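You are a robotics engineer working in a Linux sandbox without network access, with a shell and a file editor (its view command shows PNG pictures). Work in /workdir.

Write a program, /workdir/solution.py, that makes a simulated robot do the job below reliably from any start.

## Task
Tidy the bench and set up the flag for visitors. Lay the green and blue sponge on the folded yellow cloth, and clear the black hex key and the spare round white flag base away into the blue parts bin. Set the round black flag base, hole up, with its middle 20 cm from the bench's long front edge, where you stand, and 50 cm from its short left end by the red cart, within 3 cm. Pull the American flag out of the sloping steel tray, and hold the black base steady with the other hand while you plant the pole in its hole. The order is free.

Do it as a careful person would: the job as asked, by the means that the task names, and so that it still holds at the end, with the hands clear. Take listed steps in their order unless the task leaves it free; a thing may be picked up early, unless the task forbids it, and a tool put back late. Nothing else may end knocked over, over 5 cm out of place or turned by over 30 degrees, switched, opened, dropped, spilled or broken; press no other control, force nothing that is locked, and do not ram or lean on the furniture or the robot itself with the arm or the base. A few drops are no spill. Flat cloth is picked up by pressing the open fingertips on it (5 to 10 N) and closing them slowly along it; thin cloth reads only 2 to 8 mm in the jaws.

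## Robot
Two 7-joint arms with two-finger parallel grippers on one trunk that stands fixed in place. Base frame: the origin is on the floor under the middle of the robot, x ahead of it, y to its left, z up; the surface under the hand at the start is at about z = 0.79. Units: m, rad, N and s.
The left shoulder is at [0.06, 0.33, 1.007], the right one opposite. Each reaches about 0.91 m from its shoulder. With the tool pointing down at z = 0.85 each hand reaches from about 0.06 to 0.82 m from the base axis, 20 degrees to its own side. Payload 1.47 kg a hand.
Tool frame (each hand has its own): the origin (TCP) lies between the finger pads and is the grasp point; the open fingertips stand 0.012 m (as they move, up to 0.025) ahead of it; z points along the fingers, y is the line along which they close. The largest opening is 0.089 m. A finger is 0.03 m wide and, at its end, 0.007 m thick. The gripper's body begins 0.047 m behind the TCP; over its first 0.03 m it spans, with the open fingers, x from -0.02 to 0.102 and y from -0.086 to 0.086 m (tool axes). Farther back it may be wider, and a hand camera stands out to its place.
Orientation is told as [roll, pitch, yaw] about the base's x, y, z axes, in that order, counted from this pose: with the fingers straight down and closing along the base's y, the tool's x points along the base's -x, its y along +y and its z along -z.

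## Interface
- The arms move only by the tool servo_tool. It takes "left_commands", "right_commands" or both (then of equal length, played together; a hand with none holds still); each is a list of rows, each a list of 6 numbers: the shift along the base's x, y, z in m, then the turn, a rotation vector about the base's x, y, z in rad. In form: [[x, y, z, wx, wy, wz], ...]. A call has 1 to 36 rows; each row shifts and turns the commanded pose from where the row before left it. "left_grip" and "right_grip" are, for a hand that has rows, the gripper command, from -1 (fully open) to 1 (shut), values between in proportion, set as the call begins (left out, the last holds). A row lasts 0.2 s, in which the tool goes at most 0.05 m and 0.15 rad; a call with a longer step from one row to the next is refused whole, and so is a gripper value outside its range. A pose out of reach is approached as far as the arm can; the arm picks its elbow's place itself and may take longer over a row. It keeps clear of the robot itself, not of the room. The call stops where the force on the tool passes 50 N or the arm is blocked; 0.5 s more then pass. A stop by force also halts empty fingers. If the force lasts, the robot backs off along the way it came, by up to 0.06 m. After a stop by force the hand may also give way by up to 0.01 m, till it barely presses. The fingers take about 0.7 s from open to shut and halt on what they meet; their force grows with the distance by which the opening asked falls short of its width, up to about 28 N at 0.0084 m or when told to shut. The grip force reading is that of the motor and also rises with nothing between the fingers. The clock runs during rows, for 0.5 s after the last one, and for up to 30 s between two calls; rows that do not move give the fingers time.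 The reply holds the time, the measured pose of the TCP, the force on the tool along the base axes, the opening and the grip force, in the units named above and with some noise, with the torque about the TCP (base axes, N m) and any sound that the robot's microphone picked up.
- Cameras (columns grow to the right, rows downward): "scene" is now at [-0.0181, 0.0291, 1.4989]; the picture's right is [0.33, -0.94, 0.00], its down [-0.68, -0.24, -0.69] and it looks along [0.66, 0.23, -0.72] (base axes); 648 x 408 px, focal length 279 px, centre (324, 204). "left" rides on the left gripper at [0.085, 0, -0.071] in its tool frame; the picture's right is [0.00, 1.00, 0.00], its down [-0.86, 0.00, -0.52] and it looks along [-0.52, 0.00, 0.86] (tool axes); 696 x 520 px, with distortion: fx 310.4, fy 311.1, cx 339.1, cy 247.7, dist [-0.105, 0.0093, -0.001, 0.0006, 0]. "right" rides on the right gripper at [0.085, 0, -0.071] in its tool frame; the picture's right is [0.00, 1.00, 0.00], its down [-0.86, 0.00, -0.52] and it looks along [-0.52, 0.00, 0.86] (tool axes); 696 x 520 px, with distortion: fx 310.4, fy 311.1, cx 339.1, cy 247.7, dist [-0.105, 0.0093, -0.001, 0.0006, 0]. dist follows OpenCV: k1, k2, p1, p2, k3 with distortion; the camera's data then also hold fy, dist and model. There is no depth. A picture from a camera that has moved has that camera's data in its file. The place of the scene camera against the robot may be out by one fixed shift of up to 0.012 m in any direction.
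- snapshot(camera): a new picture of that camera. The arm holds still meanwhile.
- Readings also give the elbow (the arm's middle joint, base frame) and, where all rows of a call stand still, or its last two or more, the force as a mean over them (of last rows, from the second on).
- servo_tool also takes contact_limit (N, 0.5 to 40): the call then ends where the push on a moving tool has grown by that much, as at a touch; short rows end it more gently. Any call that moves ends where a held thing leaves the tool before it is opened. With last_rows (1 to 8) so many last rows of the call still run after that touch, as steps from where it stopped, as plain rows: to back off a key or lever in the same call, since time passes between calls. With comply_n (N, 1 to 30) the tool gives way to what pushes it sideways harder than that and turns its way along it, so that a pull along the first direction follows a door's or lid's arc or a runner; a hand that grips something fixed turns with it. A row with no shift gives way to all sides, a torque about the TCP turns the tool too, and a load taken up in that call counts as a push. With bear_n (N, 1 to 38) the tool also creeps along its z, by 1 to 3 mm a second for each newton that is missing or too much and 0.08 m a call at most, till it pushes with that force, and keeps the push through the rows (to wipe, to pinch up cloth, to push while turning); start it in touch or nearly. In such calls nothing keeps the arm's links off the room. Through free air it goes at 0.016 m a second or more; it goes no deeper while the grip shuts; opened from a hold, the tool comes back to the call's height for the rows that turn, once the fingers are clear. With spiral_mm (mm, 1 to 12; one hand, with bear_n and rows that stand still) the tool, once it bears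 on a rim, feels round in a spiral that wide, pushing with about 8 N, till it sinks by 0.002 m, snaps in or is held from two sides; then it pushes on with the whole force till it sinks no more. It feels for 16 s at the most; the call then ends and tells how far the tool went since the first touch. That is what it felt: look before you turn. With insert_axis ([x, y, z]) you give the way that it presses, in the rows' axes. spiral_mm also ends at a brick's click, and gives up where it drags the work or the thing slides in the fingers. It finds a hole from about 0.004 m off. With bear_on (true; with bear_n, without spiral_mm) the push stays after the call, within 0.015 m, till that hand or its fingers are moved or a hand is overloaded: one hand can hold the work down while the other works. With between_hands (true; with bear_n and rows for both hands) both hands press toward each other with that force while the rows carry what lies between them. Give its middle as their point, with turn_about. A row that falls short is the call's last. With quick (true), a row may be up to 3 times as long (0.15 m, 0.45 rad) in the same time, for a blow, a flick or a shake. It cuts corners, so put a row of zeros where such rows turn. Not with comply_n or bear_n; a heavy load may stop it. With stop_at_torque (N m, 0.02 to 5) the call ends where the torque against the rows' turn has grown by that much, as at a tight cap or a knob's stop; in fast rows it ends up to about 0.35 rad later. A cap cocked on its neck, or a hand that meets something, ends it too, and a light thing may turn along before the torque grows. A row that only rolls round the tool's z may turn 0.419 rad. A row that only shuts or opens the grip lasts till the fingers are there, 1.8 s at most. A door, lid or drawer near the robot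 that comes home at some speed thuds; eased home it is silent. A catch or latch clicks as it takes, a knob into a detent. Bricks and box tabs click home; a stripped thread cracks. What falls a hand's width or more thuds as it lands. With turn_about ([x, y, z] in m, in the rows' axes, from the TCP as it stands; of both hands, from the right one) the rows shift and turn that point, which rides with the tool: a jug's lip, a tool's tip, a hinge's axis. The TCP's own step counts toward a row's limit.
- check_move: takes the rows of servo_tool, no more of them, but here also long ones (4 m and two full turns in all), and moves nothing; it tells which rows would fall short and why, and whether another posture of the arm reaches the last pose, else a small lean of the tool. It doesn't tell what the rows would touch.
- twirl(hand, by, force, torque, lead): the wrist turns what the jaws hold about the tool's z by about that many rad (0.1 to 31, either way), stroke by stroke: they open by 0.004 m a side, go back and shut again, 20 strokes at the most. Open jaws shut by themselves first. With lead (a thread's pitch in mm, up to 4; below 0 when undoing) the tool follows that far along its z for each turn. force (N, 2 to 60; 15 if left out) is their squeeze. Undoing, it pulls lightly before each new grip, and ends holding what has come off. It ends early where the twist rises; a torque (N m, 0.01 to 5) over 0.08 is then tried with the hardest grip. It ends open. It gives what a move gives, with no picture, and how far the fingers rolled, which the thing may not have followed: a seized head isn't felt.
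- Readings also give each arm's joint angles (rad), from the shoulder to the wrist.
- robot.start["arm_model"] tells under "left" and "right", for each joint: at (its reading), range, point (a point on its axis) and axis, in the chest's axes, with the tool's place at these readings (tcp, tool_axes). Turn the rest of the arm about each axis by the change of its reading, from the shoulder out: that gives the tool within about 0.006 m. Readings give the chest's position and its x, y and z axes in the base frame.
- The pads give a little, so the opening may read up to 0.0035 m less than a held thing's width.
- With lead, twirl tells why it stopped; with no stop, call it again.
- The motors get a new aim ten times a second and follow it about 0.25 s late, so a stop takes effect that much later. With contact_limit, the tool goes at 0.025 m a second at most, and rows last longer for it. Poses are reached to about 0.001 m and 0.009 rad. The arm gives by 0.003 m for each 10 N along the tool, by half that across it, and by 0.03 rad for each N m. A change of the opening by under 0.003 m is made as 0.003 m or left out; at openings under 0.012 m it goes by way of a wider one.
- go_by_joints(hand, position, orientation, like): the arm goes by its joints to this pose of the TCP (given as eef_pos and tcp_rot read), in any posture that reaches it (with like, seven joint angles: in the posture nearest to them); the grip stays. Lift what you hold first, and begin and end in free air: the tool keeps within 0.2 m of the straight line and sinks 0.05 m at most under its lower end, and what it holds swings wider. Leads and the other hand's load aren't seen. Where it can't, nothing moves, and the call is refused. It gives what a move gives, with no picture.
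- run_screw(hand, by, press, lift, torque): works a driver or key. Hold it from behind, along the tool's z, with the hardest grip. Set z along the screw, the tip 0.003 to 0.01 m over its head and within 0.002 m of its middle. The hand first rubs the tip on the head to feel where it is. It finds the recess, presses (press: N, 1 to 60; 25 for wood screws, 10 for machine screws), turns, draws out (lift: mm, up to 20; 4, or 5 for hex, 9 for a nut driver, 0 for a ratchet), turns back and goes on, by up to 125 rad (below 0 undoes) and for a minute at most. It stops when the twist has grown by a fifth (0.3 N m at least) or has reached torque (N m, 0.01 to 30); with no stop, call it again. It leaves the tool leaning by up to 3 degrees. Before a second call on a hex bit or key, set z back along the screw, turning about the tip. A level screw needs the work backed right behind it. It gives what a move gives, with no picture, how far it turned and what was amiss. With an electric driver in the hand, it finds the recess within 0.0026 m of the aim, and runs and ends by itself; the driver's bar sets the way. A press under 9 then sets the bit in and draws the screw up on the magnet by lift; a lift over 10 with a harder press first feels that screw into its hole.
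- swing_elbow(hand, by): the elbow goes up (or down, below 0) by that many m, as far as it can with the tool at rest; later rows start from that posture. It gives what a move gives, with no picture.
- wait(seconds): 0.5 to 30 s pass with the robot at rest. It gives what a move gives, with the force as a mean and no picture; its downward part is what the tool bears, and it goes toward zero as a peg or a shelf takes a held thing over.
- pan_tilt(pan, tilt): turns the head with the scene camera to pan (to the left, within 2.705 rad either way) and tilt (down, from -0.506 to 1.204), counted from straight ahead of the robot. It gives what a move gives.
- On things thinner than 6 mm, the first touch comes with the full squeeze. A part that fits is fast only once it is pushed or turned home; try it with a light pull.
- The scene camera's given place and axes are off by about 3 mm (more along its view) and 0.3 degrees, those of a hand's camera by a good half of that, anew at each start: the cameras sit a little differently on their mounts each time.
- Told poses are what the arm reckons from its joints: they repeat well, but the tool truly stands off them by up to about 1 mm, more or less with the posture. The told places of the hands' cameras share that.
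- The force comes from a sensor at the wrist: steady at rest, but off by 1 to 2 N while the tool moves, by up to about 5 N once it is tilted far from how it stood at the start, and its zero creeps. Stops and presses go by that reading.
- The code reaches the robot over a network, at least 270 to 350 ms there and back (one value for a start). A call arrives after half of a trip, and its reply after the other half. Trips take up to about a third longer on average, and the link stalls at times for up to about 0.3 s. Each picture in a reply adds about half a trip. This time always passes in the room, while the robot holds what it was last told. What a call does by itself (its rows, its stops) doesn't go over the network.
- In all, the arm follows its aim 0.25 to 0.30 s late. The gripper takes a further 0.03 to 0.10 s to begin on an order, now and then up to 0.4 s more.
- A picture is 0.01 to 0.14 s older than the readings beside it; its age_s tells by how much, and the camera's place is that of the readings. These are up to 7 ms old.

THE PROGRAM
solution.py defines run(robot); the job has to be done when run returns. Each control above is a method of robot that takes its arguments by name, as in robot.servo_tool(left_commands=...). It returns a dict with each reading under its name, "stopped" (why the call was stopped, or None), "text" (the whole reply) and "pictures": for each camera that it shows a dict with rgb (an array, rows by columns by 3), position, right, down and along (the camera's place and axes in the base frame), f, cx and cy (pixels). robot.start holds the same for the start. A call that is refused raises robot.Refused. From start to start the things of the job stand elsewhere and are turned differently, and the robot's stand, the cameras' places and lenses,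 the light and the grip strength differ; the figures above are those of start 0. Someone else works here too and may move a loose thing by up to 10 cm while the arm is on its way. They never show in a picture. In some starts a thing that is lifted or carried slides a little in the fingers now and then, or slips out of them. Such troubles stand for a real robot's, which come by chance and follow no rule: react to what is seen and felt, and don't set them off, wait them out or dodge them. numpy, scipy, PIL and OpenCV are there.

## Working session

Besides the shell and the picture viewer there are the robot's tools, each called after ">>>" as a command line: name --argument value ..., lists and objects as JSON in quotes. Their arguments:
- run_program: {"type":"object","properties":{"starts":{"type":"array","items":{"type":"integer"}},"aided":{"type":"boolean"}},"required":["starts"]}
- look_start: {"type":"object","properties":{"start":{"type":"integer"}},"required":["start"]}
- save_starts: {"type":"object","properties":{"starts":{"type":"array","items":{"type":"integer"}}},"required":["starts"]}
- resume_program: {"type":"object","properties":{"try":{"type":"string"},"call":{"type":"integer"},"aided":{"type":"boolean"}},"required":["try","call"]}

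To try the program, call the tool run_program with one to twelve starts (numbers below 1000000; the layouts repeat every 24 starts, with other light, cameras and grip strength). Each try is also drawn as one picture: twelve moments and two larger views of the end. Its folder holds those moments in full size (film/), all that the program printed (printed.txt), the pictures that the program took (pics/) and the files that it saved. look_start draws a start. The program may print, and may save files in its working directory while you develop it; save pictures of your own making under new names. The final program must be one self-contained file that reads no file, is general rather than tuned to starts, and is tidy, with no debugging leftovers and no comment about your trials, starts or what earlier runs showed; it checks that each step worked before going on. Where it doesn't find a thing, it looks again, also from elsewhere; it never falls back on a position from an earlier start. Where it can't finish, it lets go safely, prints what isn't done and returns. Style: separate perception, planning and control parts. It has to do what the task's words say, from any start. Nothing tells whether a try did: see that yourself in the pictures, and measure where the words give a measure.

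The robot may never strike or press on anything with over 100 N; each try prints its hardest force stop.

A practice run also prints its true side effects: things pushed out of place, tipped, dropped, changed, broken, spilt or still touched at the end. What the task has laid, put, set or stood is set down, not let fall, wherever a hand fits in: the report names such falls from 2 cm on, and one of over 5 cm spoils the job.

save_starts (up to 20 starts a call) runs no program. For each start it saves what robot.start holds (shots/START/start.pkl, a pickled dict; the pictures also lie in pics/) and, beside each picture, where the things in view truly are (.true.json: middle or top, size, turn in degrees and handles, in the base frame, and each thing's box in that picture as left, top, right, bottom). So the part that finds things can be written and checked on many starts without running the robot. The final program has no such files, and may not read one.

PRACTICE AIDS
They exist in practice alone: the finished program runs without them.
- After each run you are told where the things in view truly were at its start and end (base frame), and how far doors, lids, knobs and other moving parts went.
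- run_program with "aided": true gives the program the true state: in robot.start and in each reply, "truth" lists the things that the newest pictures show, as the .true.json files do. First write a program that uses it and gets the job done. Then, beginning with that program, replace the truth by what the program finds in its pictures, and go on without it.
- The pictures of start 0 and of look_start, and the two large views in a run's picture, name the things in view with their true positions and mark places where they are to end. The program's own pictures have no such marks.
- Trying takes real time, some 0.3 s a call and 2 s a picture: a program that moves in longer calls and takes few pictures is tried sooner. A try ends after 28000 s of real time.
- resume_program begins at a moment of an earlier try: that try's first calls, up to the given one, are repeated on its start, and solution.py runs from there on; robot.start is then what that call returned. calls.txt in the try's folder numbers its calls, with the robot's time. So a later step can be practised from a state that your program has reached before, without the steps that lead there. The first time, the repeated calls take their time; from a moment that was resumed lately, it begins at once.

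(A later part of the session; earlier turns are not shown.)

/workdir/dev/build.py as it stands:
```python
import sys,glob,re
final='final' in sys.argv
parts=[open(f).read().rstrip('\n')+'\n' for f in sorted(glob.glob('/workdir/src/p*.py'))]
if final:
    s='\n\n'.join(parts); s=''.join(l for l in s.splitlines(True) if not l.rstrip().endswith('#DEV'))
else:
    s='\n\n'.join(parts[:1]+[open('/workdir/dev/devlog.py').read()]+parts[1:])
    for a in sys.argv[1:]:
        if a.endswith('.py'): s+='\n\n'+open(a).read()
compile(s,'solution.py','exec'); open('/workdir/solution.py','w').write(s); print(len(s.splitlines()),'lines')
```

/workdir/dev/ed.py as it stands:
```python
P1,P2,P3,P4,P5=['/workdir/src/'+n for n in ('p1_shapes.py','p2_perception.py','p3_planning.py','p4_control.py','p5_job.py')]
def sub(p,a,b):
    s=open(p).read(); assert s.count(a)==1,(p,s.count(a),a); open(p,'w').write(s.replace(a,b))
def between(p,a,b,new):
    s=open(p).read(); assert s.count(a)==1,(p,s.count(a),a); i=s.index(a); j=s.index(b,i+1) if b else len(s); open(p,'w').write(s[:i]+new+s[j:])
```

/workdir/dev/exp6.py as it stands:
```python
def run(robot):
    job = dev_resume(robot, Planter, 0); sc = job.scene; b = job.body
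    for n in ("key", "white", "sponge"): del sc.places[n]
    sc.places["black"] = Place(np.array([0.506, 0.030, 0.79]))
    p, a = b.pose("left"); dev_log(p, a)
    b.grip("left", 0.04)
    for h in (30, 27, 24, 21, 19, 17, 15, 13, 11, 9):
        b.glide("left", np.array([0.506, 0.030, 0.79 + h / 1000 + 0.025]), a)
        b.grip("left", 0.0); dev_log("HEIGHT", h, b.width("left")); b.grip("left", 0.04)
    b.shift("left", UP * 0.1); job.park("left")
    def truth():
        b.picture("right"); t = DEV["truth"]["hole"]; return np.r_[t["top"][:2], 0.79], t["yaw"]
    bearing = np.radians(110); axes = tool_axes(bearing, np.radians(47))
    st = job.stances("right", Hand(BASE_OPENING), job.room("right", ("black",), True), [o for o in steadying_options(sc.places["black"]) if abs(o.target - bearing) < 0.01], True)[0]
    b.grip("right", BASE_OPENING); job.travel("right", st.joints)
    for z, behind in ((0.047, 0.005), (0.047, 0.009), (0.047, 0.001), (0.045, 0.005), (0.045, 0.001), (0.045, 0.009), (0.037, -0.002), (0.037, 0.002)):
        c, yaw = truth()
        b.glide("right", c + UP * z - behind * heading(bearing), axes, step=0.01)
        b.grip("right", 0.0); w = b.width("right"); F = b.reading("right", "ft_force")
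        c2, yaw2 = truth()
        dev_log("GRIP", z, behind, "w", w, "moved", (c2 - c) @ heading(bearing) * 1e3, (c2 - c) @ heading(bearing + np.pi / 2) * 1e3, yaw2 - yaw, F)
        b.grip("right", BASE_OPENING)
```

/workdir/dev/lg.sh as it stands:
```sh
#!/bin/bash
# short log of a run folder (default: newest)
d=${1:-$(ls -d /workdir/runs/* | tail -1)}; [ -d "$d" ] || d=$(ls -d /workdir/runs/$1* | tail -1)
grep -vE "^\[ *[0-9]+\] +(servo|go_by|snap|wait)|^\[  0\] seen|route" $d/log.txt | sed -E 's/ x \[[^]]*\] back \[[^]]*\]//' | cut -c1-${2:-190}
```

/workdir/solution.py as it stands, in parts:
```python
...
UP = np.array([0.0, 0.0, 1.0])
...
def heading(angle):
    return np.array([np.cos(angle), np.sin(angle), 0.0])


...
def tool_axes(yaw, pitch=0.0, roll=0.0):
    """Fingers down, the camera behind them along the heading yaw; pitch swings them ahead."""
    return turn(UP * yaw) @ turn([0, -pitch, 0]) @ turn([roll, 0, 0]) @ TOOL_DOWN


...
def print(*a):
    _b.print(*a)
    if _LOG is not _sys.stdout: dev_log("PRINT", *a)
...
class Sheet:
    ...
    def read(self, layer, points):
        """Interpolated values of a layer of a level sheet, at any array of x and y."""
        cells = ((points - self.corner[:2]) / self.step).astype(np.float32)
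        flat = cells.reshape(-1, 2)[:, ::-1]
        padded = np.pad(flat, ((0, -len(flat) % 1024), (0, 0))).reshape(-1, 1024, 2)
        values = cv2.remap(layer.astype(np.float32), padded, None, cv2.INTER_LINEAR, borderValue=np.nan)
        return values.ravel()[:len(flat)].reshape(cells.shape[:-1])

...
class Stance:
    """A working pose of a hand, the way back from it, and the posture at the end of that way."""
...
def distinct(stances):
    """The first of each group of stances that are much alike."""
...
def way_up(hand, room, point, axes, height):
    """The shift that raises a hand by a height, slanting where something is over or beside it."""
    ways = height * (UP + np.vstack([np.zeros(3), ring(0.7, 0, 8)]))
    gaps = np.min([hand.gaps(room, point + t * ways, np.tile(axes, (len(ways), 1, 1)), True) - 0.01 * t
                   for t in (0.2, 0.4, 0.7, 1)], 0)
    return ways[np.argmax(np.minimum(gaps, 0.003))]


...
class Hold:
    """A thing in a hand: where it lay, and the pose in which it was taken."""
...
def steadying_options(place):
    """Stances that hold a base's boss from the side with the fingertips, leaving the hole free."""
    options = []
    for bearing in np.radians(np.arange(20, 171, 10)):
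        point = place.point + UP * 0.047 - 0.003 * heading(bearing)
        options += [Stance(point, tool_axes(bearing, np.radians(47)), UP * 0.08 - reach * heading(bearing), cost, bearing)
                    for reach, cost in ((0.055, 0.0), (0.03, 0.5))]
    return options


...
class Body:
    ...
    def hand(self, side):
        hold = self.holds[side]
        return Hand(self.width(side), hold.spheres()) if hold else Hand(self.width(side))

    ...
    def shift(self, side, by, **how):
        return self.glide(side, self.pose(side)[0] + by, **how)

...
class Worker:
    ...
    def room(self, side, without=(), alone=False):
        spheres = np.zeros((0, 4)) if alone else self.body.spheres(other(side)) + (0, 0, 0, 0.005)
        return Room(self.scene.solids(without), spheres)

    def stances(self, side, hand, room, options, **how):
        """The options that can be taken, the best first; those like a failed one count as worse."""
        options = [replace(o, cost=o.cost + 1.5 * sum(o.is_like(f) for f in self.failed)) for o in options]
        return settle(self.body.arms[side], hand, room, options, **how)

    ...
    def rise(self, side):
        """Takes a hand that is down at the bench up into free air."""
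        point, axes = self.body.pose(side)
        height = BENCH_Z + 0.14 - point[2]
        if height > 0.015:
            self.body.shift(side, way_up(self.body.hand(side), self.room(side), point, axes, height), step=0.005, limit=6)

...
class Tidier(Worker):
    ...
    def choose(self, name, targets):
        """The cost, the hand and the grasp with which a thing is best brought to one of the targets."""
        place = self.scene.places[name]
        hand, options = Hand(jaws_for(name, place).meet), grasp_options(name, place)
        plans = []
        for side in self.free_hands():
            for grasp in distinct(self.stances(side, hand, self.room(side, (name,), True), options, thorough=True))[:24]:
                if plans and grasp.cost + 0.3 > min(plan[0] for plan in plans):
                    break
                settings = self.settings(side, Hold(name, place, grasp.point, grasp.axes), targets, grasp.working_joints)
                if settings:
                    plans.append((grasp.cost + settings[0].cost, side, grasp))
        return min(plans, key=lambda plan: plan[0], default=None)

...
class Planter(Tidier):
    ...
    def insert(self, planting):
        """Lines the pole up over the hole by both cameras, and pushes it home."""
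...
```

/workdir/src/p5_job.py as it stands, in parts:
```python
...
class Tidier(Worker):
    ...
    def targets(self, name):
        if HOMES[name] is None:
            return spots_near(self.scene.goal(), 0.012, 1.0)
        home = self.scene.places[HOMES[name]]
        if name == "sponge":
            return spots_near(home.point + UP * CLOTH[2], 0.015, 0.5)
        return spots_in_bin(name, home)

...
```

>>> resume_program --try "022_start8" --call 96 --aided true

```text
start 8: the program ran to its end; ended at 862 s after 220 calls; force stops 0; side effects: flag was dropped, not set down; picture: runs/037_start8/film.png
truly, at the start (base frame, m): sponge middle [0.772, -0.124, 0.806]; folded cleaning cloth middle [0.381, 0.254, 0.8], turned 37.0 degrees; flag desk stand middle [0.64, -0.162, 0.806], turned -66.0 degrees; demo bench top [0.69, -0.26, 0.79], turned -90.0 degrees; small american flag middle [0.778, 0.182, 1.081], turned 124.0 degrees; black stand's hole top [0.64, -0.162, 0.797], turned -66.0 degrees; flag desk stand middle [0.639, 0.269, 0.806], turned 9.0 degrees; parts bin middle [0.376, -0.089, 0.822], turned 8.0 degrees; hex key middle [0.718, 0.137, 0.792], turned 162.0 degrees; bolt middle [0.361, -0.091, 0.803], turned 98.0 degrees; nut middle [0.4, -0.106, 0.798], turned 98.0 degrees; washer middle [0.394, -0.061, 0.795], turned 98.0 degrees
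truly, at the end (base frame, m): sponge middle [0.38, 0.255, 0.826]; folded cleaning cloth middle [0.381, 0.254, 0.8], turned 37.0 degrees; flag desk stand middle [0.513, -0.07, 0.806], turned -57.0 degrees; demo bench top [0.69, -0.26, 0.79], turned -90.0 degrees; small american flag middle [0.516, -0.067, 0.937], turned 138.0 degrees; black stand's hole top [0.513, -0.07, 0.797], turned -57.0 degrees; flag desk stand middle [0.38, -0.092, 0.822], turned -66.0 degrees; parts bin middle [0.376, -0.089, 0.822], turned 8.0 degrees; hex key middle [0.363, -0.094, 0.796], turned 97.0 degrees
truly, parts that move: kitchen scale tare button slides from 0 (shut) to 2 (open) mm: -0 at the start, -0 to -0 on the way, -0 at the end; turntable plate turns from 0 (shut) to 360 (open) degrees: 0 at the start, 0 to 0 on the way, 0 at the end
With the flag: the left hand lost what it held.
With the flag: the left hand lost what it held.
With the flag: the left hand lost what it held.
With the flag: the left hand lost what it held.
With the flag: the left hand lost what it held.
{}
```

```bash
cd /workdir; bash dev/lg.sh 037 170 | grep -vE "stripes|fallen fit" | head -150
```

```text
[  3] pole line rival 0.0131 0.0595 0.52 seen 0.115 off -0.0152 slope -0.009
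[  5] pole line rival 0.0121 0.0614 0.53 seen 0.115 off -0.0098 slope -0.004
[  5] pole in tray [0.7785 0.1497 0.9471] [-0.0084  0.2554  0.9668] centre [0.7773 0.1852 1.0815] truth ([0.778, 0.182, 1.081], 15) [0.511, -0.071, 0.797]
[  5] PLAN pole left  cost 0.78 [0.7697 0.175  1.0514] z [ 0.72  0.02 -0.69] q [ 0.18  0.16  0.08  1.85 -0.58  0.39 -2.06]
[  8] pole line rival 0.0 0.044 0.44 seen 0.1 off -0.0009 slope -0.009
[ 13] DROP 0.2 -0.5 0.2 0.0 True
[ 14] PRINT With the flag: the left hand lost what it held.
[ 21] pole fallen [0.453  0.0003 0.7906] [ 0.9438 -0.3304  0.0018] centre [ 0.5842 -0.0456  0.7908] truth ([0.584, -0.047, 0.793], 90) [0.511, -0.071, 0.797]
[ 21] PLAN pole right  cost 0.67 [ 0.5749 -0.0423  0.8197] z [ 0.36 -0.12 -0.93] q [ 0.65  0.28 -0.06  1.88 -0.42  0.79 -1.94]
[ 26] pole line rival 0.0073 0.0282 0.5 seen 0.057 off -0.0004 slope 0.004
[ 32] PLAN flag low right  cost 1.18 [0.5665 0.088  0.8202] z [ 0.33  0.19 -0.93] q [ 0.29  0.45  0.48  1.71 -0.43  0.68 -2.69]
[ 33] arrived at [ 0.46  0.53  0.27  1.78 -0.4   0.49 -2.68]
[ 36] set down at -0.0015
[ 44] pole fallen [0.456  0.0267 0.7908] [0.8703 0.4925 0.0015] centre [0.577  0.0951 0.7911] truth ([0.577, 0.095, 0.793], 90) [0.511, -0.071, 0.797]
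[ 44] PLAN pole left  cost 1.56 [0.5475 0.0785 0.82  ] z [-0.49 -0.27 -0.83] q [-0.11  0.72  0.61  1.3   0.09  1.58 -2.19]
[ 47] pole line rival 0.0009 0.0568 0.49 seen 0.115 off 0.0013 slope -0.0
[ 56] DROP 0.3 -0.3 0.3 -0.5 True
[ 57] PRINT With the flag: the left hand lost what it held.
[ 64] pole fallen [0.4803 0.1779 0.7916] [ 0.9769 -0.2137  0.0004] centre [0.6161 0.1482 0.7916] truth ([0.616, 0.147, 0.793], 90) [0.511, -0.071, 0.797]
[ 64] PLAN pole left  cost 3.04 [0.5659 0.1592 0.82  ] z [-0.44  0.1  -0.89] q [-0.02  0.75  0.55  1.14 -0.25  1.8  -2.87]
[ 67] pole line rival 0.001 0.0549 0.48 seen 0.115 off 0.0 slope 0.007
[ 76] DROP 0.12 -0.55 0.2 0.5 True
[ 77] PRINT With the flag: the left hand lost what it held.
[ 84] pole fallen [ 0.4531 -0.1097  0.8012] [ 0.9307  0.3643 -0.0328] centre [ 0.5825 -0.059   0.7966] truth ([0.582, -0.06, 0.799], 92) [0.511, -0.071, 0.797]
[ 84] PLAN pole left  cost 0.54 [ 0.5739 -0.0624  0.8195] z [ 0.32  0.13 -0.94] q [ 0.41  0.56  0.44  1.49 -0.64  1.07 -1.7 ]
[ 87] pole line rival 0.0002 0.0302 0.48 seen 0.064 off 0.0012 slope 0.002
[ 93] PLAN flag low left  cost 1.0 [0.5997 0.0734 0.8183] z [-0.    0.38 -0.93] q [ 0.59  0.65 -0.03  1.22 -0.31  1.49 -0.95]
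[ 94] arrived at [ 0.42  0.71  0.21  1.33 -0.46  1.36 -0.82]
[ 97] set down at 0.0002
[107] pole fallen [ 0.5983 -0.055   0.7894] [0.0083 1.     0.0041] centre [0.5995 0.0839 0.79  ] truth ([0.599, 0.086, 0.793], 90) [0.51, -0.07, 0.797]
[107] PLAN pole left  cost 1.71 [0.5992 0.0476 0.82  ] z [-0.   -0.45 -0.89] q [-0.2   0.46  0.65  1.74  0.22  0.86 -1.33]
[110] pole line rival 0.0004 0.0562 0.49 seen 0.115 off 0.0025 slope 0.006
[118] DROP 0.25 -0.2 0.3 0.2 True
[119] PRINT With the flag: the left hand lost what it held.
[125] pole fallen [0.4421 0.2934 0.7912] [ 0.9995 -0.0313  0.0035] centre [0.581  0.289  0.7916] truth ([0.579, 0.288, 0.793], 90) [0.51, -0.07, 0.797]
[125] PLAN pole left  cost 2.52 [0.5446 0.2902 0.82  ] z [-0.45  0.01 -0.89] q [-0.37  0.56  0.6   1.47 -0.22  1.67 -2.92]
[128] pole line rival 0.0009 0.0575 0.5 seen 0.115 off 0.0003 slope 0.001
[137] DROP 0.3 -0.62 0.25 -0.3 True
[138] PRINT With the flag: the left hand lost what it held.
[144] pole fallen [ 0.4748 -0.0443  0.8294] [ 0.759  -0.6363 -0.1378] centre [ 0.5803 -0.1327  0.8103] truth ([0.581, -0.134, 0.812], 98) [0.51, -0.07, 0.797]
[144] PLAN pole right  cost 0.04 [ 0.5763 -0.1294  0.8381] z [-0.38  0.32 -0.87] q [0.18 0.57 0.02 1.33 0.39 1.58 0.83]
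[147] pole line rival 0.0 0.0537 0.47 seen 0.115 off -0.0003 slope -0.0
[153] PLAN flag low right  cost 1.17 [0.5256 0.0778 0.8183] z [-0.19  0.33 -0.93] q [0.55 0.51 0.05 1.48 0.4  1.16 1.48]
[154] arrived at [0.56 0.61 0.05 1.59 0.44 0.96 1.4 ]
[157] set down at -0.0
[165] pole fallen [0.4824 0.1563 0.7782] [ 0.4146 -0.7578  0.5038] centre [0.54   0.051  0.8483] truth ([0.531, 0.069, 0.793], 90) [0.51, -0.07, 0.797]
[168] pole fallen [0.4616 0.1921 0.7898] [ 0.4948 -0.869   0.0084] centre [0.5303 0.0713 0.7909] truth ([0.531, 0.069, 0.793], 90) [0.51, -0.07, 0.797]
[168] PLAN pole left  cost 3.31 [0.5149 0.0985 0.8196] z [-0.33  0.58 -0.75] q [ 1.08  0.93 -0.86  1.08  0.18  1.93  2.37]
[172] pole line rival 0.0011 0.0556 0.48 seen 0.115 off 0.0001 slope 0.008
[179] PLAN steady right  cost 0.78 [ 0.5132 -0.0727  0.837 ] z [ 0.    0.73 -0.68] q [ 0.19  0.12 -0.07  2.2   1.04  1.02  1.02]
[179] PLAN plant left  cost 3.06 [ 0.4993 -0.0457  0.9057] z [ 0.37 -0.64 -0.67] q [ 0.47 -0.25  0.16  2.48  1.29  0.35  1.61]
[185] seen black [ 0.5107 -0.0717  0.79  ] yaw 0 q 0.86 None err [ 0.7 -1.7] tyaw -56.0 tilt 0
[188] pole line rival 0.0142 0.0475 0.72 seen 0.066 off 0.0004 slope 0.001
[188] pole line rival 0.0 0.0445 0.67 seen 0.066 off 0.0025 slope -0.007
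[188] tip 0.8 0.002 00000000000000000000000000000000000000488877777777777888788888888888888888
[188] pole held [ 0.5113 -0.0644  0.8847] [ 0.0068 -0.0104  0.9999] centre [ 0.5122 -0.0658  1.0237] truth ([0.512, -0.067, 1.024], 0) [0.51, -0.07, 0.797]
[193] base in sight 0.7916666666666666
[193] base line -0.0006 peak 2.84
[193] base line 0.0017 peak 3.54
[193] base line 0.0 peak 2.18
[193] base line -0.0002 peak 2.22
[193] seen black [ 0.5138 -0.0678  0.79  ] yaw 0 q 1.00 None err [-0.2  2.2] tyaw -56.0 tilt 0
[197] pole line rival 0.0 0.047 0.71 seen 0.066 off 0.0007 slope 0.0
[197] pole line rival 0.0 0.0302 0.7 seen 0.043 off -0.0007 slope 0.001
[197] pole held [ 0.5148 -0.0677  0.8328] [-0.0041  0.0038  1.    ] centre [ 0.5142 -0.0671  0.9718] truth ([0.513, -0.069, 0.972], 1) [0.514, -0.07, 0.797]
[199] tap [-0.5392  5.0636  0.2317]
[202] tap [ 0.552  -4.6977  0.1135]
[205] tap [-0.2335  0.1792 -6.0231]
[206] depth 0.02409095168681097 True
[215] pole line rival 0.009 0.0658 0.57 seen 0.115 off 0.0027 slope 0.034
[219] pole line rival 0.0027 0.0693 0.6 seen 0.115 off -0.0012 slope -0.016
[219] pole standing [ 0.5133 -0.0684  0.798 ] [0.026  0.0234 0.9994] centre [ 0.5169 -0.0652  0.937 ] truth ([0.516, -0.067, 0.937], 2) [0.513, -0.07, 0.797]
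[220] PRINT {}
```

```bash
cd /workdir; cp -r src /tmp/src_bak_f; python3 dev/build.py final; awk 'length>120{print FILENAME": "FNR": "length}' solution.py; python3 -m pyflakes solution.py 2>&1 | head; python3 - <<'EOF'
import ast,re,collections
s=open('/workdir/solution.py').read(); t=ast.parse(s)
names=collections.Counter(re.findall(r'[A-Za-z_]\w*',s))
for n in ast.walk(t):
    if isinstance(n,(ast.FunctionDef,ast.ClassDef)) and names[n.name]<2 and not n.name.startswith('__'): print('unused',n.name)
for n in t.body:
    if isinstance(n,ast.Assign):
        for x in ast.walk(n.targets[0]):
            if isinstance(x,ast.Name) and names[x.id]<2: print('unused const',x.id)
for f in ast.walk(t):
    if isinstance(f,ast.FunctionDef):
        used={x.id for x in ast.walk(f) if isinstance(x,ast.Name) and isinstance(x.ctx,ast.Load)}
        for x in ast.walk(f):
            if isinstance(x,ast.Name) and isinstance(x.ctx,ast.Store) and x.id not in used and x.id!='_': print('unused local',f.name,x.id)
        for a in f.args.args:
            if a.arg not in used and a.arg not in('self','cls'): print('unused arg',f.name,a.arg)
EOF
sed -n 278,292p src/p5_job.py; cat dev/sum.py
```

```text
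2441 lines
solution.py: 1514: 122
solution.py: 1775: 122
solution.py: 1885: 121
solution.py: 1888: 121
python3.13: No module named pyflakes
unused arg rate bench
        body, hold = self.body, self.body.holds[side]
        body.glide(side, np.r_[setting.point[:2], body.pose(side)[0][2]], setting.axes)
        if body.glide(side, setting.point + UP * 0.025, step=0.004, limit=4):
            body.glide(side, setting.point - UP * 0.006, step=0.0015, limit=2.5)
        height = body.pose(side)[0][2] - setting.point[2]
        dev_log("set down at", round(height, 4))  #DEV
        if height < 0.021:
            body.let_go(side, jaws_for(hold.name, hold.place).release)
            body.shift(side, UP * 0.03, step=0.01)
        body.glide(side, setting.point + setting.back)
        return body.holds[side] is None

    def put(self, side, relay):
        """Sets down what a hand holds, where it belongs or on a free spot, and looks where it lies."""
        hold = self.body.holds[side]
# condensed log: sum.py RUN [starts...] [-v]
import sys,glob,re,os
v='-v' in sys.argv; a=[x for x in sys.argv[1:] if x!='-v']
for d in sorted(glob.glob(f'/workdir/runs/{int(a[0]):03d}_*'),key=lambda d:int(d.split('start')[-1])):
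    s=d.split('start')[-1]
    if a[1:] and s not in a[1:]: continue
    f=d+'/log.txt' if os.path.exists(d+'/log.txt') else d+'/printed.txt'
    print('=====',s); taps=0; out=[]
    for l in open(f):
        l=l.rstrip(); n=l[:5]
        if ' tap ' in l: taps+=1
        elif 'PLAN' in l:
            m=re.search(r'PLAN (.*?) (left|right) (relay)? ?cost (\S+)',l); out.append(f'{n}{m[1]}/{m[2][0]}{"R" if m[3] else ""} {m[4]}')
        elif 'STOP' in l:
            if 'changed by as much' not in l: out.append('\n  !!'+l[:30]+l[l.index('STOP'):][:150]+'\n')
            elif v: out.append(n+'touch')
        elif 'seen' in l and 'pole' not in l:
            m=re.search(r'seen (\w+) .*err \[ *(\S+) +(\S+) *\]',l)
            if l.endswith('None') and 'q' not in l: out.append(n+'no '+l.split('seen ')[1].split()[0])
            elif m and max(abs(float(m[2])),abs(float(m[3])))>7: out.append(f'{n}ERR {m[1]} {m[2]} {m[3]}')
        elif 'rate' in l:
            r=l.split()[-1]
            if r=='None' or float(r)<0.75: out.append(n+l[6:26])
        elif 'REFUSED' in l: out.append(n+'refused')
        elif 'PRINT' in l or not l.startswith('['): out.append('\n  !!'+l[:200]+'\n')
        elif 'set down' in l: out.append('dn '+l.split()[-1])
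        elif 'depth' in l: out.append(f'taps {taps} depth {float(l.split()[-2])*1e3:.0f}'); taps=0
        elif "['" in l and 'thud' in l: out.append('\n  !!'+n+l[l.index("['"):]+'\n')
    print('; '.join(out))
```

```bash
cd /workdir; cat > /tmp/e.py <<'EOF'
import sys; sys.path.insert(0,'/workdir/dev')
from ed import *
sub(P3,'''        options += [Stance(point, tool_axes(bearing, np.radians(47)), UP * 0.08 - reach * heading(bearing), cost, bearing)
                    for reach, cost in ((0.055, 0.0), (0.03, 0.5))]''','''        axes = tool_axes(bearing, np.radians(47))
        options += [Stance(point, axes, UP * 0.08 - reach * heading(bearing), cost, bearing)
                    for reach, cost in ((0.055, 0.0), (0.03, 0.5))]''')
sub(P5,'''            self.body.shift(side, way_up(self.body.hand(side), self.room(side), point, axes, height), step=0.005, limit=6)''','''            way = way_up(self.body.hand(side), self.room(side), point, axes, height)
            self.body.shift(side, way, step=0.005, limit=6)''')
sub(P5,'''            for grasp in distinct(self.stances(side, hand, self.room(side, (name,), True), options, thorough=True))[:24]:
                if plans and grasp.cost + 0.3 > min(plan[0] for plan in plans):
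                    break
                settings = self.settings(side, Hold(name, place, grasp.point, grasp.axes), targets, grasp.working_joints)
''','''            grasps = self.stances(side, hand, self.room(side, (name,), True), options, thorough=True)
            for grasp in distinct(grasps)[:24]:
                if plans and grasp.cost + 0.3 > min(plan[0] for plan in plans):
                    break
                hold = Hold(name, place, grasp.point, grasp.axes)
                settings = self.settings(side, hold, targets, grasp.working_joints)
''')
EOF
python3 /tmp/e.py; python3 dev/build.py final; awk 'length>120{print FILENAME": "FNR": "length}' solution.py; python3 dev/build.py
```

```text
2445 lines
2543 lines
```

>>> run_program --starts '[72,73,74,75,76,77,78,79,80,81,82,83]' --aided true

```text
start 72: the program ran to its end; ended at 335 s after 131 calls; force stops 0; side effects: none; picture: runs/038_start72/film.png
truly, at the start (base frame, m): sponge middle [0.713, 0.174, 0.806]; folded cleaning cloth middle [0.478, 0.298, 0.8], turned -106.0 degrees; flag desk stand middle [0.668, 0.011, 0.806], turned 26.0 degrees; demo bench top [0.69, -0.16, 0.79], turned -90.0 degrees; small american flag middle [0.778, 0.282, 1.081], turned 124.0 degrees; black stand's hole top [0.668, 0.011, 0.797], turned 26.0 degrees; flag desk stand middle [0.651, 0.325, 0.806], turned -115.0 degrees; parts bin middle [0.361, 0.103, 0.822], turned -3.0 degrees; hex key middle [0.622, 0.125, 0.792], turned 82.0 degrees; bolt middle [0.346, 0.104, 0.803], turned 87.0 degrees; nut middle [0.382, 0.082, 0.798], turned 87.0 degrees
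truly, at the end (base frame, m): sponge middle [0.48, 0.298, 0.826]; folded cleaning cloth middle [0.478, 0.298, 0.8], turned -106.0 degrees; flag desk stand middle [0.514, 0.033, 0.806], turned -14.0 degrees; demo bench top [0.69, -0.16, 0.79], turned -90.0 degrees; small american flag middle [0.519, 0.036, 0.937], turned 100.0 degrees; black stand's hole top [0.514, 0.033, 0.797], turned -14.0 degrees; flag desk stand middle [0.364, 0.1, 0.821], turned 163.0 degrees; parts bin middle [0.361, 0.103, 0.822], turned -3.0 degrees; hex key middle [0.347, 0.103, 0.796], turned 88.0 degrees
truly, parts that move: kitchen scale tare button slides from 0 (shut) to 2 (open) mm: -0 at the start, -0 to -0 on the way, -0 at the end
The bench is tidy and the flag stands.

start 73: the program ran to its end; ended at 368 s after 139 calls; force stops 0; side effects: none; picture: runs/038_start73/film.png
truly, at the start (base frame, m): sponge middle [0.764, 0.03, 0.806]; folded cleaning cloth middle [0.442, 0.288, 0.8], turned 21.0 degrees; flag desk stand middle [0.644, -0.125, 0.806], turned 175.0 degrees; demo bench top [0.69, -0.26, 0.79], turned -90.0 degrees; small american flag middle [0.778, 0.182, 1.081], turned 124.0 degrees; black stand's hole top [0.644, -0.125, 0.797], turned 175.0 degrees; flag desk stand middle [0.661, 0.286, 0.806], turned -117.0 degrees; parts bin middle [0.378, -0.139, 0.822], turned 100.0 degrees; hex key middle [0.502, 0.089, 0.792], turned 34.0 degrees; bolt middle [0.381, -0.154, 0.803], turned -170.0 degrees; nut middle [0.394, -0.114, 0.798], turned -170.0 degrees; washer middle [0.349, -0.122, 0.795], turned -170.0 degrees
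truly, at the end (base frame, m): sponge middle [0.44, 0.285, 0.826]; folded cleaning cloth middle [0.442, 0.288, 0.8], turned 21.0 degrees; flag desk stand middle [0.515, -0.076, 0.806], turned -164.0 degrees; demo bench top [0.69, -0.26, 0.79], turned -90.0 degrees; small american flag middle [0.516, -0.074, 0.937], turned 87.0 degrees; black stand's hole top [0.515, -0.076, 0.797], turned -164.0 degrees; flag desk stand middle [0.375, -0.137, 0.82], turned 178.0 degrees; parts bin middle [0.378, -0.139, 0.822], turned 100.0 degrees
truly, parts that move: kitchen scale tare button slides from 0 (shut) to 2 (open) mm: -0 at the start, -0 to -0 on the way, -0 at the end
The bench is tidy and the flag stands.

start 74: the program ran to its end; ended at 763 s after 320 calls; force stops 0; side effects: none; picture: runs/038_start74/film.png
truly, at the start (base frame, m): sponge middle [0.746, 0.301, 0.806]; folded cleaning cloth middle [0.396, 0.611, 0.8], turned -44.0 degrees; flag desk stand middle [0.514, 0.139, 0.806], turned 178.0 degrees; demo bench top [0.59, 0.04, 0.79], turned -90.0 degrees; small american flag middle [0.678, 0.482, 1.081], turned 124.0 degrees; black stand's hole top [0.514, 0.139, 0.797], turned 178.0 degrees; flag desk stand middle [0.542, 0.59, 0.806], turned 16.0 degrees; parts bin middle [0.298, 0.402, 0.822], turned 107.0 degrees; hex key middle [0.539, 0.44, 0.792], turned 49.0 degrees; locating pin middle [0.548, 0.018, 0.845], turned -90.0 degrees; locating pin middle [0.548, 0.0, 0.845], turned -90.0 degrees; locating pin middle [0.548, -0.018, 0.845], turned -90.0 degrees; locating pin middle [0.548, -0.036, 0.845], turned -90.0 degrees; flag cloth middle [0.697, 0.541, 1.105], its own corners [[0.675, 0.489, 1.092], [0.707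, 0.58, 1.024], [0.779, 0.546, 1.088], [0.676, 0.514, 1.189]], 35% lying open; bolt middle [0.302, 0.388, 0.803], turned -163.0 degrees; pin block middle [0.53, -0.009, 0.803], turned -90.0 degrees
truly, at the end (base frame, m): sponge middle [0.396, 0.614, 0.826]; folded cleaning cloth middle [0.396, 0.611, 0.8], turned -44.0 degrees; flag desk stand middle [0.414, 0.225, 0.806], turned -161.0 degrees; demo bench top [0.59, 0.04, 0.79], turned -90.0 degrees; small american flag middle [0.417, 0.23, 0.937], turned 128.0 degrees; black stand's hole top [0.414, 0.225, 0.797], turned -161.0 degrees; flag desk stand middle [0.313, 0.405, 0.823], turned -11.0 degrees; parts bin middle [0.298, 0.402, 0.822], turned 107.0 degrees; hex key middle [0.297, 0.414, 0.796], turned 17.0 degrees; small checkered flag middle [0.534, -0.577, 0.937], turned 90.0 degrees; flag cloth middle [0.576, -0.558, 0.968], its own corners [[0.535, -0.573, 0.949], [0.61, -0.535, 0.889], [0.617, -0.623, 0.94], [0.538, -0.57, 1.05]], 37% lying open; flag cloth middle [0.438, 0.257, 0.965], its own corners [[0.415, 0.234, 0.949], [0.444, 0.283, 0.891], [0.493, 0.208, 0.932], [0.417, 0.238, 1.05]], 32% lying open; washer middle [0.268, 0.416, 0.795], turned -163.0 degrees; bolt middle [0.304, 0.382, 0.803], turned -172.0 degrees; flag desk stand middle [0.53, -0.58, 0.806], turned -90.0 degrees
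truly, parts that move: kitchen scale tare button slides from 0 (shut) to 2 (open) mm: -0 at the start, -0 to -0 on the way, -0 at the end; turntable plate turns from 0 (shut) to 360 (open) degrees: 0 at the start, 0 to 0 on the way, 0 at the end
With the hex key: the left hand lost what it held.
With the flag: the pole does not sit in the hand as it should.
With the flag: the pole does not sit in the hand as it should.
With the flag: the pole has shifted in the hand.
With the flag: the pole did not go into the hole.
The bench is tidy and the flag stands.

start 75: the program ran to its end; ended at 885 s after 345 calls; force stops 0; side effects: stand white was dropped, not set down; flag desk stand was let fall 28 cm into its place; picture: runs/038_start75/film.png
truly, at the start (base frame, m): sponge middle [0.727, 0.075, 0.806]; folded cleaning cloth middle [0.376, 0.312, 0.8], turned 99.0 degrees; flag desk stand middle [0.659, -0.134, 0.806], turned -98.0 degrees; demo bench top [0.69, -0.26, 0.79], turned -90.0 degrees; small american flag middle [0.778, 0.182, 1.081], turned 124.0 degrees; black stand's hole top [0.659, -0.134, 0.797], turned -98.0 degrees; flag desk stand middle [0.634, 0.204, 0.806], turned 108.0 degrees; parts bin middle [0.381, -0.134, 0.822], turned -100.0 degrees; hex key middle [0.446, 0.13, 0.792], turned 1.0 degrees
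truly, at the end (base frame, m): sponge middle [0.372, 0.314, 0.826]; folded cleaning cloth middle [0.379, 0.311, 0.8], turned 95.0 degrees; flag desk stand middle [0.514, -0.065, 0.806], turned -62.0 degrees; demo bench top [0.69, -0.26, 0.79], turned -90.0 degrees; small american flag middle [0.515, -0.059, 0.937], turned 155.0 degrees; black stand's hole top [0.514, -0.065, 0.797], turned -62.0 degrees; flag desk stand middle [0.567, 0.372, 0.808], turned -94.0 degrees; parts bin middle [0.38, -0.144, 0.822], turned -96.0 degrees; hex key middle [0.379, -0.127, 0.796], turned -6.0 degrees
truly, parts that move: kitchen scale tare button slides from 0 (shut) to 2 (open) mm: -0 at the start, -0 to -0 on the way, -0 at the end; turntable plate turns from 0 (shut) to 360 (open) degrees: 0 at the start, 0 to 0 on the way, 0 at the end; button slides from 0 (shut) to 2 (open) mm: -0 at the start, -0 to -0 on the way, -0 at the end
With the black base: the right hand lost what it held.
With the white base: the left hand lost what it held.
With the flag: the left hand lost what it held.
With the flag: the left hand lost what it held.
Not done: putting the white base in the bin (the white base was not found).

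start 76: the program ran to its end; ended at 330 s after 135 calls; force stops 0; side effects: none; picture: runs/038_start76/film.png
truly, at the start (base frame, m): sponge middle [0.759, 0.254, 0.806]; folded cleaning cloth middle [0.435, 0.469, 0.8], turned 15.0 degrees; flag desk stand middle [0.668, 0.124, 0.806], turned 108.0 degrees; demo bench top [0.74, -0.01, 0.79], turned -90.0 degrees; small american flag middle [0.828, 0.432, 1.081], turned 124.0 degrees; black stand's hole top [0.668, 0.124, 0.797], turned 108.0 degrees; flag desk stand middle [0.659, 0.533, 0.806], turned -128.0 degrees; parts bin middle [0.433, 0.309, 0.822], turned 91.0 degrees; hex key middle [0.628, 0.398, 0.792], turned 97.0 degrees
truly, at the end (base frame, m): sponge middle [0.435, 0.476, 0.826]; folded cleaning cloth middle [0.435, 0.469, 0.8], turned 15.0 degrees; flag desk stand middle [0.566, 0.183, 0.806], turned 107.0 degrees; demo bench top [0.74, -0.01, 0.79], turned -90.0 degrees; small american flag middle [0.571, 0.184, 0.937], turned 89.0 degrees; black stand's hole top [0.566, 0.183, 0.797], turned 107.0 degrees; flag desk stand middle [0.438, 0.321, 0.821], turned 158.0 degrees; parts bin middle [0.433, 0.309, 0.822], turned 91.0 degrees; hex key middle [0.436, 0.301, 0.796], turned -179.0 degrees; small checkered flag middle [0.684, -0.627, 0.937], turned 90.0 degrees; flag cloth middle [0.726, -0.608, 0.968], its own corners [[0.685, -0.623, 0.949], [0.759, -0.585, 0.889], [0.766, -0.673, 0.94], [0.688, -0.62, 1.05]], 37% lying open; washer middle [0.408, 0.334, 0.795], turned -179.0 degrees
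truly, parts that move: kitchen scale tare button slides from 0 (shut) to 2 (open) mm: -0 at the start, -0 to -0 on the way, -0 at the end
The bench is tidy and the flag stands.

start 77: the program ran to its end; ended at 371 s after 146 calls; force stops 0; side effects: none; picture: runs/038_start77/film.png
truly, at the start (base frame, m): sponge middle [0.801, 0.194, 0.806]; folded cleaning cloth middle [0.32, 0.571, 0.8], turned -135.0 degrees; flag desk stand middle [0.615, 0.18, 0.806], turned -90.0 degrees; demo bench top [0.64, -0.01, 0.79], turned -90.0 degrees; small american flag middle [0.728, 0.432, 1.081], turned 124.0 degrees; black stand's hole top [0.615, 0.18, 0.797], turned -90.0 degrees; flag desk stand middle [0.585, 0.483, 0.806], turned 170.0 degrees; parts bin middle [0.338, 0.239, 0.822], turned 159.0 degrees; hex key middle [0.475, 0.512, 0.792], turned -124.0 degrees; small checkered flag middle [0.584, -0.627, 0.937], turned 90.0 degrees; flag cloth middle [0.626, -0.608, 0.968], its own corners [[0.585, -0.623, 0.949], [0.66, -0.585, 0.889], [0.667, -0.673, 0.94], [0.588, -0.62, 1.05]], 37% lying open
truly, at the end (base frame, m): sponge middle [0.322, 0.57, 0.826]; folded cleaning cloth middle [0.32, 0.571, 0.8], turned -135.0 degrees; flag desk stand middle [0.461, 0.181, 0.806], turned -124.0 degrees; demo bench top [0.64, -0.01, 0.79], turned -90.0 degrees; small american flag middle [0.464, 0.185, 0.937], turned 113.0 degrees; black stand's hole top [0.461, 0.181, 0.797], turned -124.0 degrees; flag desk stand middle [0.335, 0.241, 0.821], turned 84.0 degrees; parts bin middle [0.338, 0.239, 0.822], turned 159.0 degrees; hex key middle [0.352, 0.231, 0.796], turned -111.0 degrees; small checkered flag middle [0.584, -0.627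, 0.937], turned 90.0 degrees; flag cloth middle [0.626, -0.608, 0.968], its own corners [[0.585, -0.623, 0.949], [0.66, -0.585, 0.889], [0.667, -0.673, 0.94], [0.588, -0.62, 1.05]], 37% lying open; flag cloth middle [0.492, 0.225, 0.969], its own corners [[0.462, 0.189, 0.949], [0.51, 0.268, 0.894], [0.565, 0.197, 0.944], [0.464, 0.192, 1.05]], 41% lying open; flag desk stand middle [0.58, -0.63, 0.806], turned -90.0 degrees
truly, parts that move: kitchen scale tare button slides from 0 (shut) to 2 (open) mm: -0 at the start, -0 to -0 on the way, -0 at the end
The bench is tidy and the flag stands.

start 78: the program ran to its end; ended at 334 s after 134 calls; force stops 0; side effects: none; picture: runs/038_start78/film.png
truly, at the start (base frame, m): sponge middle [0.605, 0.168, 0.806]; folded cleaning cloth middle [0.459, 0.422, 0.8], turned -150.0 degrees; flag desk stand middle [0.636, 0.053, 0.806], turned 107.0 degrees; demo bench top [0.69, -0.16, 0.79], turned -90.0 degrees; small american flag middle [0.778, 0.282, 1.081], turned 124.0 degrees; black stand's hole top [0.636, 0.053, 0.797], turned 107.0 degrees; flag desk stand middle [0.664, 0.318, 0.806], turned -55.0 degrees; parts bin middle [0.374, 0.156, 0.822], turned 143.0 degrees; hex key middle [0.512, 0.24, 0.792], turned -91.0 degrees
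truly, at the end (base frame, m): sponge middle [0.459, 0.414, 0.826]; folded cleaning cloth middle [0.459, 0.422, 0.8], turned -150.0 degrees; flag desk stand middle [0.513, 0.036, 0.806], turned 114.0 degrees; demo bench top [0.69, -0.16, 0.79], turned -90.0 degrees; small american flag middle [0.516, 0.04, 0.937], turned 108.0 degrees; black stand's hole top [0.513, 0.036, 0.797], turned 114.0 degrees; flag desk stand middle [0.367, 0.149, 0.821], turned -66.0 degrees; parts bin middle [0.374, 0.156, 0.822], turned 143.0 degrees; hex key middle [0.378, 0.138, 0.796], turned -128.0 degrees; small checkered flag middle [0.634, -0.777, 0.937], turned 90.0 degrees; flag cloth middle [0.676, -0.758, 0.968], its own corners [[0.635, -0.773, 0.949], [0.709, -0.735, 0.889], [0.716, -0.823, 0.94], [0.638, -0.77, 1.05]], 37% lying open
truly, parts that move: kitchen scale tare button slides from 0 (shut) to 2 (open) mm: -0 at the start, -0 to -0 on the way, -0 at the end
The bench is tidy and the flag stands.

start 79: the program ran to its end; ended at 399 s after 151 calls; force stops 0; side effects: none; picture: runs/038_start79/film.png
truly, at the start (base frame, m): sponge middle [0.519, -0.001, 0.806]; folded cleaning cloth middle [0.401, 0.459, 0.8], turned 130.0 degrees; flag desk stand middle [0.693, -0.032, 0.806], turned -90.0 degrees; demo bench top [0.69, -0.16, 0.79], turned -90.0 degrees; small american flag middle [0.778, 0.282, 1.081], turned 124.0 degrees; black stand's hole top [0.693, -0.032, 0.797], turned -90.0 degrees; flag desk stand middle [0.682, 0.376, 0.806], turned 116.0 degrees; parts bin middle [0.368, 0.019, 0.822], turned 11.0 degrees; hex key middle [0.403, 0.304, 0.792], turned 95.0 degrees
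truly, at the end (base frame, m): sponge middle [0.401, 0.46, 0.826]; folded cleaning cloth middle [0.401, 0.459, 0.8], turned 130.0 degrees; flag desk stand middle [0.513, 0.029, 0.806], turned -87.0 degrees; demo bench top [0.69, -0.16, 0.79], turned -90.0 degrees; small american flag middle [0.518, 0.034, 0.937], turned 89.0 degrees; black stand's hole top [0.513, 0.029, 0.797], turned -87.0 degrees; flag desk stand middle [0.374, 0.018, 0.821], turned 38.0 degrees; parts bin middle [0.368, 0.019, 0.822], turned 11.0 degrees; hex key middle [0.354, 0.018, 0.796], turned 101.0 degrees
truly, parts that move: kitchen scale tare button slides from 0 (shut) to 2 (open) mm: -0 at the start, -0 to -0 on the way, -0 at the end; button slides from 0 (shut) to 2 (open) mm: -0 at the start, -0 to -0 on the way, -0 at the end; turntable plate turns from 0 (shut) to 360 (open) degrees: 0 at the start, 0 to 0 on the way, 0 at the end
With the black base: the left hand lost what it held.
The bench is tidy and the flag stands.

start 80: the program ran to its end; ended at 382 s after 153 calls; force stops 0; side effects: none; picture: runs/038_start80/film.png
truly, at the start (base frame, m): sponge middle [0.772, -0.124, 0.806]; folded cleaning cloth middle [0.381, 0.254, 0.8], turned 37.0 degrees; flag desk stand middle [0.64, -0.162, 0.806], turned -66.0 degrees; demo bench top [0.69, -0.26, 0.79], turned -90.0 degrees; small american flag middle [0.778, 0.182, 1.081], turned 124.0 degrees; black stand's hole top [0.64, -0.162, 0.797], turned -66.0 degrees; flag desk stand middle [0.639, 0.269, 0.806], turned 9.0 degrees; parts bin middle [0.376, -0.089, 0.822], turned 8.0 degrees; hex key middle [0.718, 0.137, 0.792], turned 162.0 degrees
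truly, at the end (base frame, m): sponge middle [0.381, 0.254, 0.826]; folded cleaning cloth middle [0.381, 0.254, 0.8], turned 37.0 degrees; flag desk stand middle [0.514, -0.07, 0.806], turned -74.0 degrees; demo bench top [0.69, -0.26, 0.79], turned -90.0 degrees; small american flag middle [0.517, -0.065, 0.937], turned 79.0 degrees; black stand's hole top [0.514, -0.07, 0.797], turned -74.0 degrees; flag desk stand middle [0.381, -0.091, 0.821], turned -65.0 degrees; parts bin middle [0.376, -0.089, 0.822], turned 8.0 degrees; hex key middle [0.799, 0.091, 0.792], turned 166.0 degrees
truly, parts that move: turntable plate turns from 0 (shut) to 360 (open) degrees: 0 at the start, 0 to 0 on the way, 0 at the end; kitchen scale tare button slides from 0 (shut) to 2 (open) mm: -0 at the start, -0 to -0 on the way, -0 at the end
Not done: putting the hex key in the bin (no hand can get at the hex key).

start 81: the program ran to its end; ended at 449 s after 190 calls; force stops 0; side effects: none; picture: runs/038_start81/film.png
truly, at the start (base frame, m): sponge middle [0.783, 0.025, 0.806]; folded cleaning cloth middle [0.533, 0.395, 0.8], turned -147.0 degrees; flag desk stand middle [0.613, -0.084, 0.806], turned -87.0 degrees; demo bench top [0.64, -0.21, 0.79], turned -90.0 degrees; small american flag middle [0.728, 0.232, 1.081], turned 124.0 degrees; black stand's hole top [0.613, -0.084, 0.797], turned -87.0 degrees; flag desk stand middle [0.58, 0.252, 0.806], turned -90.0 degrees; parts bin middle [0.354, -0.173, 0.822], turned -63.0 degrees; hex key middle [0.37, 0.24, 0.792], turned 73.0 degrees; flag cloth middle [0.747, 0.291, 1.105], its own corners [[0.725, 0.239, 1.092], [0.757, 0.329, 1.024], [0.829, 0.296, 1.088], [0.726, 0.264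, 1.189]], 35% lying open
truly, at the end (base frame, m): sponge middle [0.535, 0.388, 0.826]; folded cleaning cloth middle [0.535, 0.395, 0.8], turned -149.0 degrees; flag desk stand middle [0.467, -0.024, 0.806], turned -64.0 degrees; demo bench top [0.64, -0.21, 0.79], turned -90.0 degrees; small american flag middle [0.47, -0.02, 0.937], turned 90.0 degrees; black stand's hole top [0.467, -0.024, 0.797], turned -64.0 degrees; flag desk stand middle [0.353, -0.18, 0.821], turned 132.0 degrees; parts bin middle [0.354, -0.173, 0.822], turned -63.0 degrees; hex key middle [0.345, -0.163, 0.796], turned 26.0 degrees
truly, parts that move: kitchen scale tare button slides from 0 (shut) to 2 (open) mm: -0 at the start, -0 to -0 on the way, -0 at the end
The bench is tidy and the flag stands.

start 82: the program ran to its end; ended at 480 s after 190 calls; force stops 0; side effects: none; picture: runs/038_start82/film.png
truly, at the start (base frame, m): sponge middle [0.811, 0.125, 0.806]; folded cleaning cloth middle [0.52, 0.355, 0.8], turned -28.0 degrees; flag desk stand middle [0.747, -0.161, 0.806], turned -82.0 degrees; demo bench top [0.79, -0.26, 0.79], turned -90.0 degrees; small american flag middle [0.878, 0.182, 1.081], turned 124.0 degrees; black stand's hole top [0.747, -0.161, 0.797], turned -82.0 degrees; flag desk stand middle [0.784, 0.282, 0.806], turned 85.0 degrees; parts bin middle [0.505, -0.05, 0.822], turned -4.0 degrees; hex key middle [0.637, 0.077, 0.792], turned -90.0 degrees
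truly, at the end (base frame, m): sponge middle [0.52, 0.353, 0.826]; folded cleaning cloth middle [0.52, 0.355, 0.8], turned -28.0 degrees; flag desk stand middle [0.612, -0.065, 0.806], turned -68.0 degrees; demo bench top [0.79, -0.26, 0.79], turned -90.0 degrees; small american flag middle [0.615, -0.059, 0.937], turned 107.0 degrees; black stand's hole top [0.612, -0.065, 0.797], turned -68.0 degrees; flag desk stand middle [0.498, -0.056, 0.823], turned 96.0 degrees; parts bin middle [0.505, -0.05, 0.822], turned -4.0 degrees; hex key middle [0.515, -0.054, 0.796], turned -92.0 degrees
truly, parts that move: turntable plate turns from 0 (shut) to 360 (open) degrees: 0 at the start, 0 to 0 on the way, 0 at the end; kitchen scale tare button slides from 0 (shut) to 2 (open) mm: -0 at the start, -0 to -0 on the way, -0 at the end; button slides from 0 (shut) to 2 (open) mm: -0 at the start, -0 to -0 on the way, -0 at the end
With the black base: the right hand lost what it held.
With the white base: the left hand lost what it held.
The bench is tidy and the flag stands.

start 83: the program ran to its end; ended at 496 s after 188 calls; force stops 0; side effects: none; picture: runs/038_start83/film.png
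truly, at the start (base frame, m): sponge middle [0.572, -0.157, 0.806]; folded cleaning cloth middle [0.4, 0.344, 0.8], turned 58.0 degrees; flag desk stand middle [0.562, 0.082, 0.806], turned 74.0 degrees; demo bench top [0.64, -0.21, 0.79], turned -90.0 degrees; small american flag middle [0.728, 0.232, 1.081], turned 124.0 degrees; black stand's hole top [0.562, 0.082, 0.797], turned 74.0 degrees; flag desk stand middle [0.607, 0.329, 0.806], turned 49.0 degrees; parts bin middle [0.318, -0.091, 0.822], turned 37.0 degrees; hex key middle [0.662, 0.03, 0.792], turned -61.0 degrees; bolt middle [0.306, -0.1, 0.803], turned 127.0 degrees; nut middle [0.348, -0.094, 0.798], turned 127.0 degrees; washer middle [0.321, -0.058, 0.795], turned 127.0 degrees
truly, at the end (base frame, m): sponge middle [0.399, 0.341, 0.826]; folded cleaning cloth middle [0.397, 0.345, 0.8], turned 55.0 degrees; flag desk stand middle [0.465, -0.019, 0.806], turned 40.0 degrees; demo bench top [0.64, -0.21, 0.79], turned -90.0 degrees; small american flag middle [0.468, -0.016, 0.937], turned 103.0 degrees; black stand's hole top [0.465, -0.019, 0.797], turned 40.0 degrees; flag desk stand middle [0.318, -0.098, 0.822], turned -67.0 degrees; parts bin middle [0.318, -0.091, 0.822], turned 37.0 degrees; hex key middle [0.334, -0.089, 0.796], turned -52.0 degrees; small checkered flag middle [0.584, -0.827, 0.937], turned 90.0 degrees; flag cloth middle [0.626, -0.808, 0.968], its own corners [[0.585, -0.823, 0.949], [0.659, -0.785, 0.889], [0.666, -0.873, 0.94], [0.588, -0.82, 1.05]], 37% lying open
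truly, parts that move: kitchen scale tare button slides from 0 (shut) to 2 (open) mm: -0 at the start, -0 to -0 on the way, -0 at the end; button slides from 0 (shut) to 2 (open) mm: -0 at the start, -0 to -0 on the way, -0 at the end; turntable plate turns from 0 (shut) to 360 (open) degrees: 0 at the start, 0 to 0 on the way, 0 at the end
With the hex key: the right hand lost what it held.
With the flag: the left hand lost what it held.
The bench is tidy and the flag stands.
```

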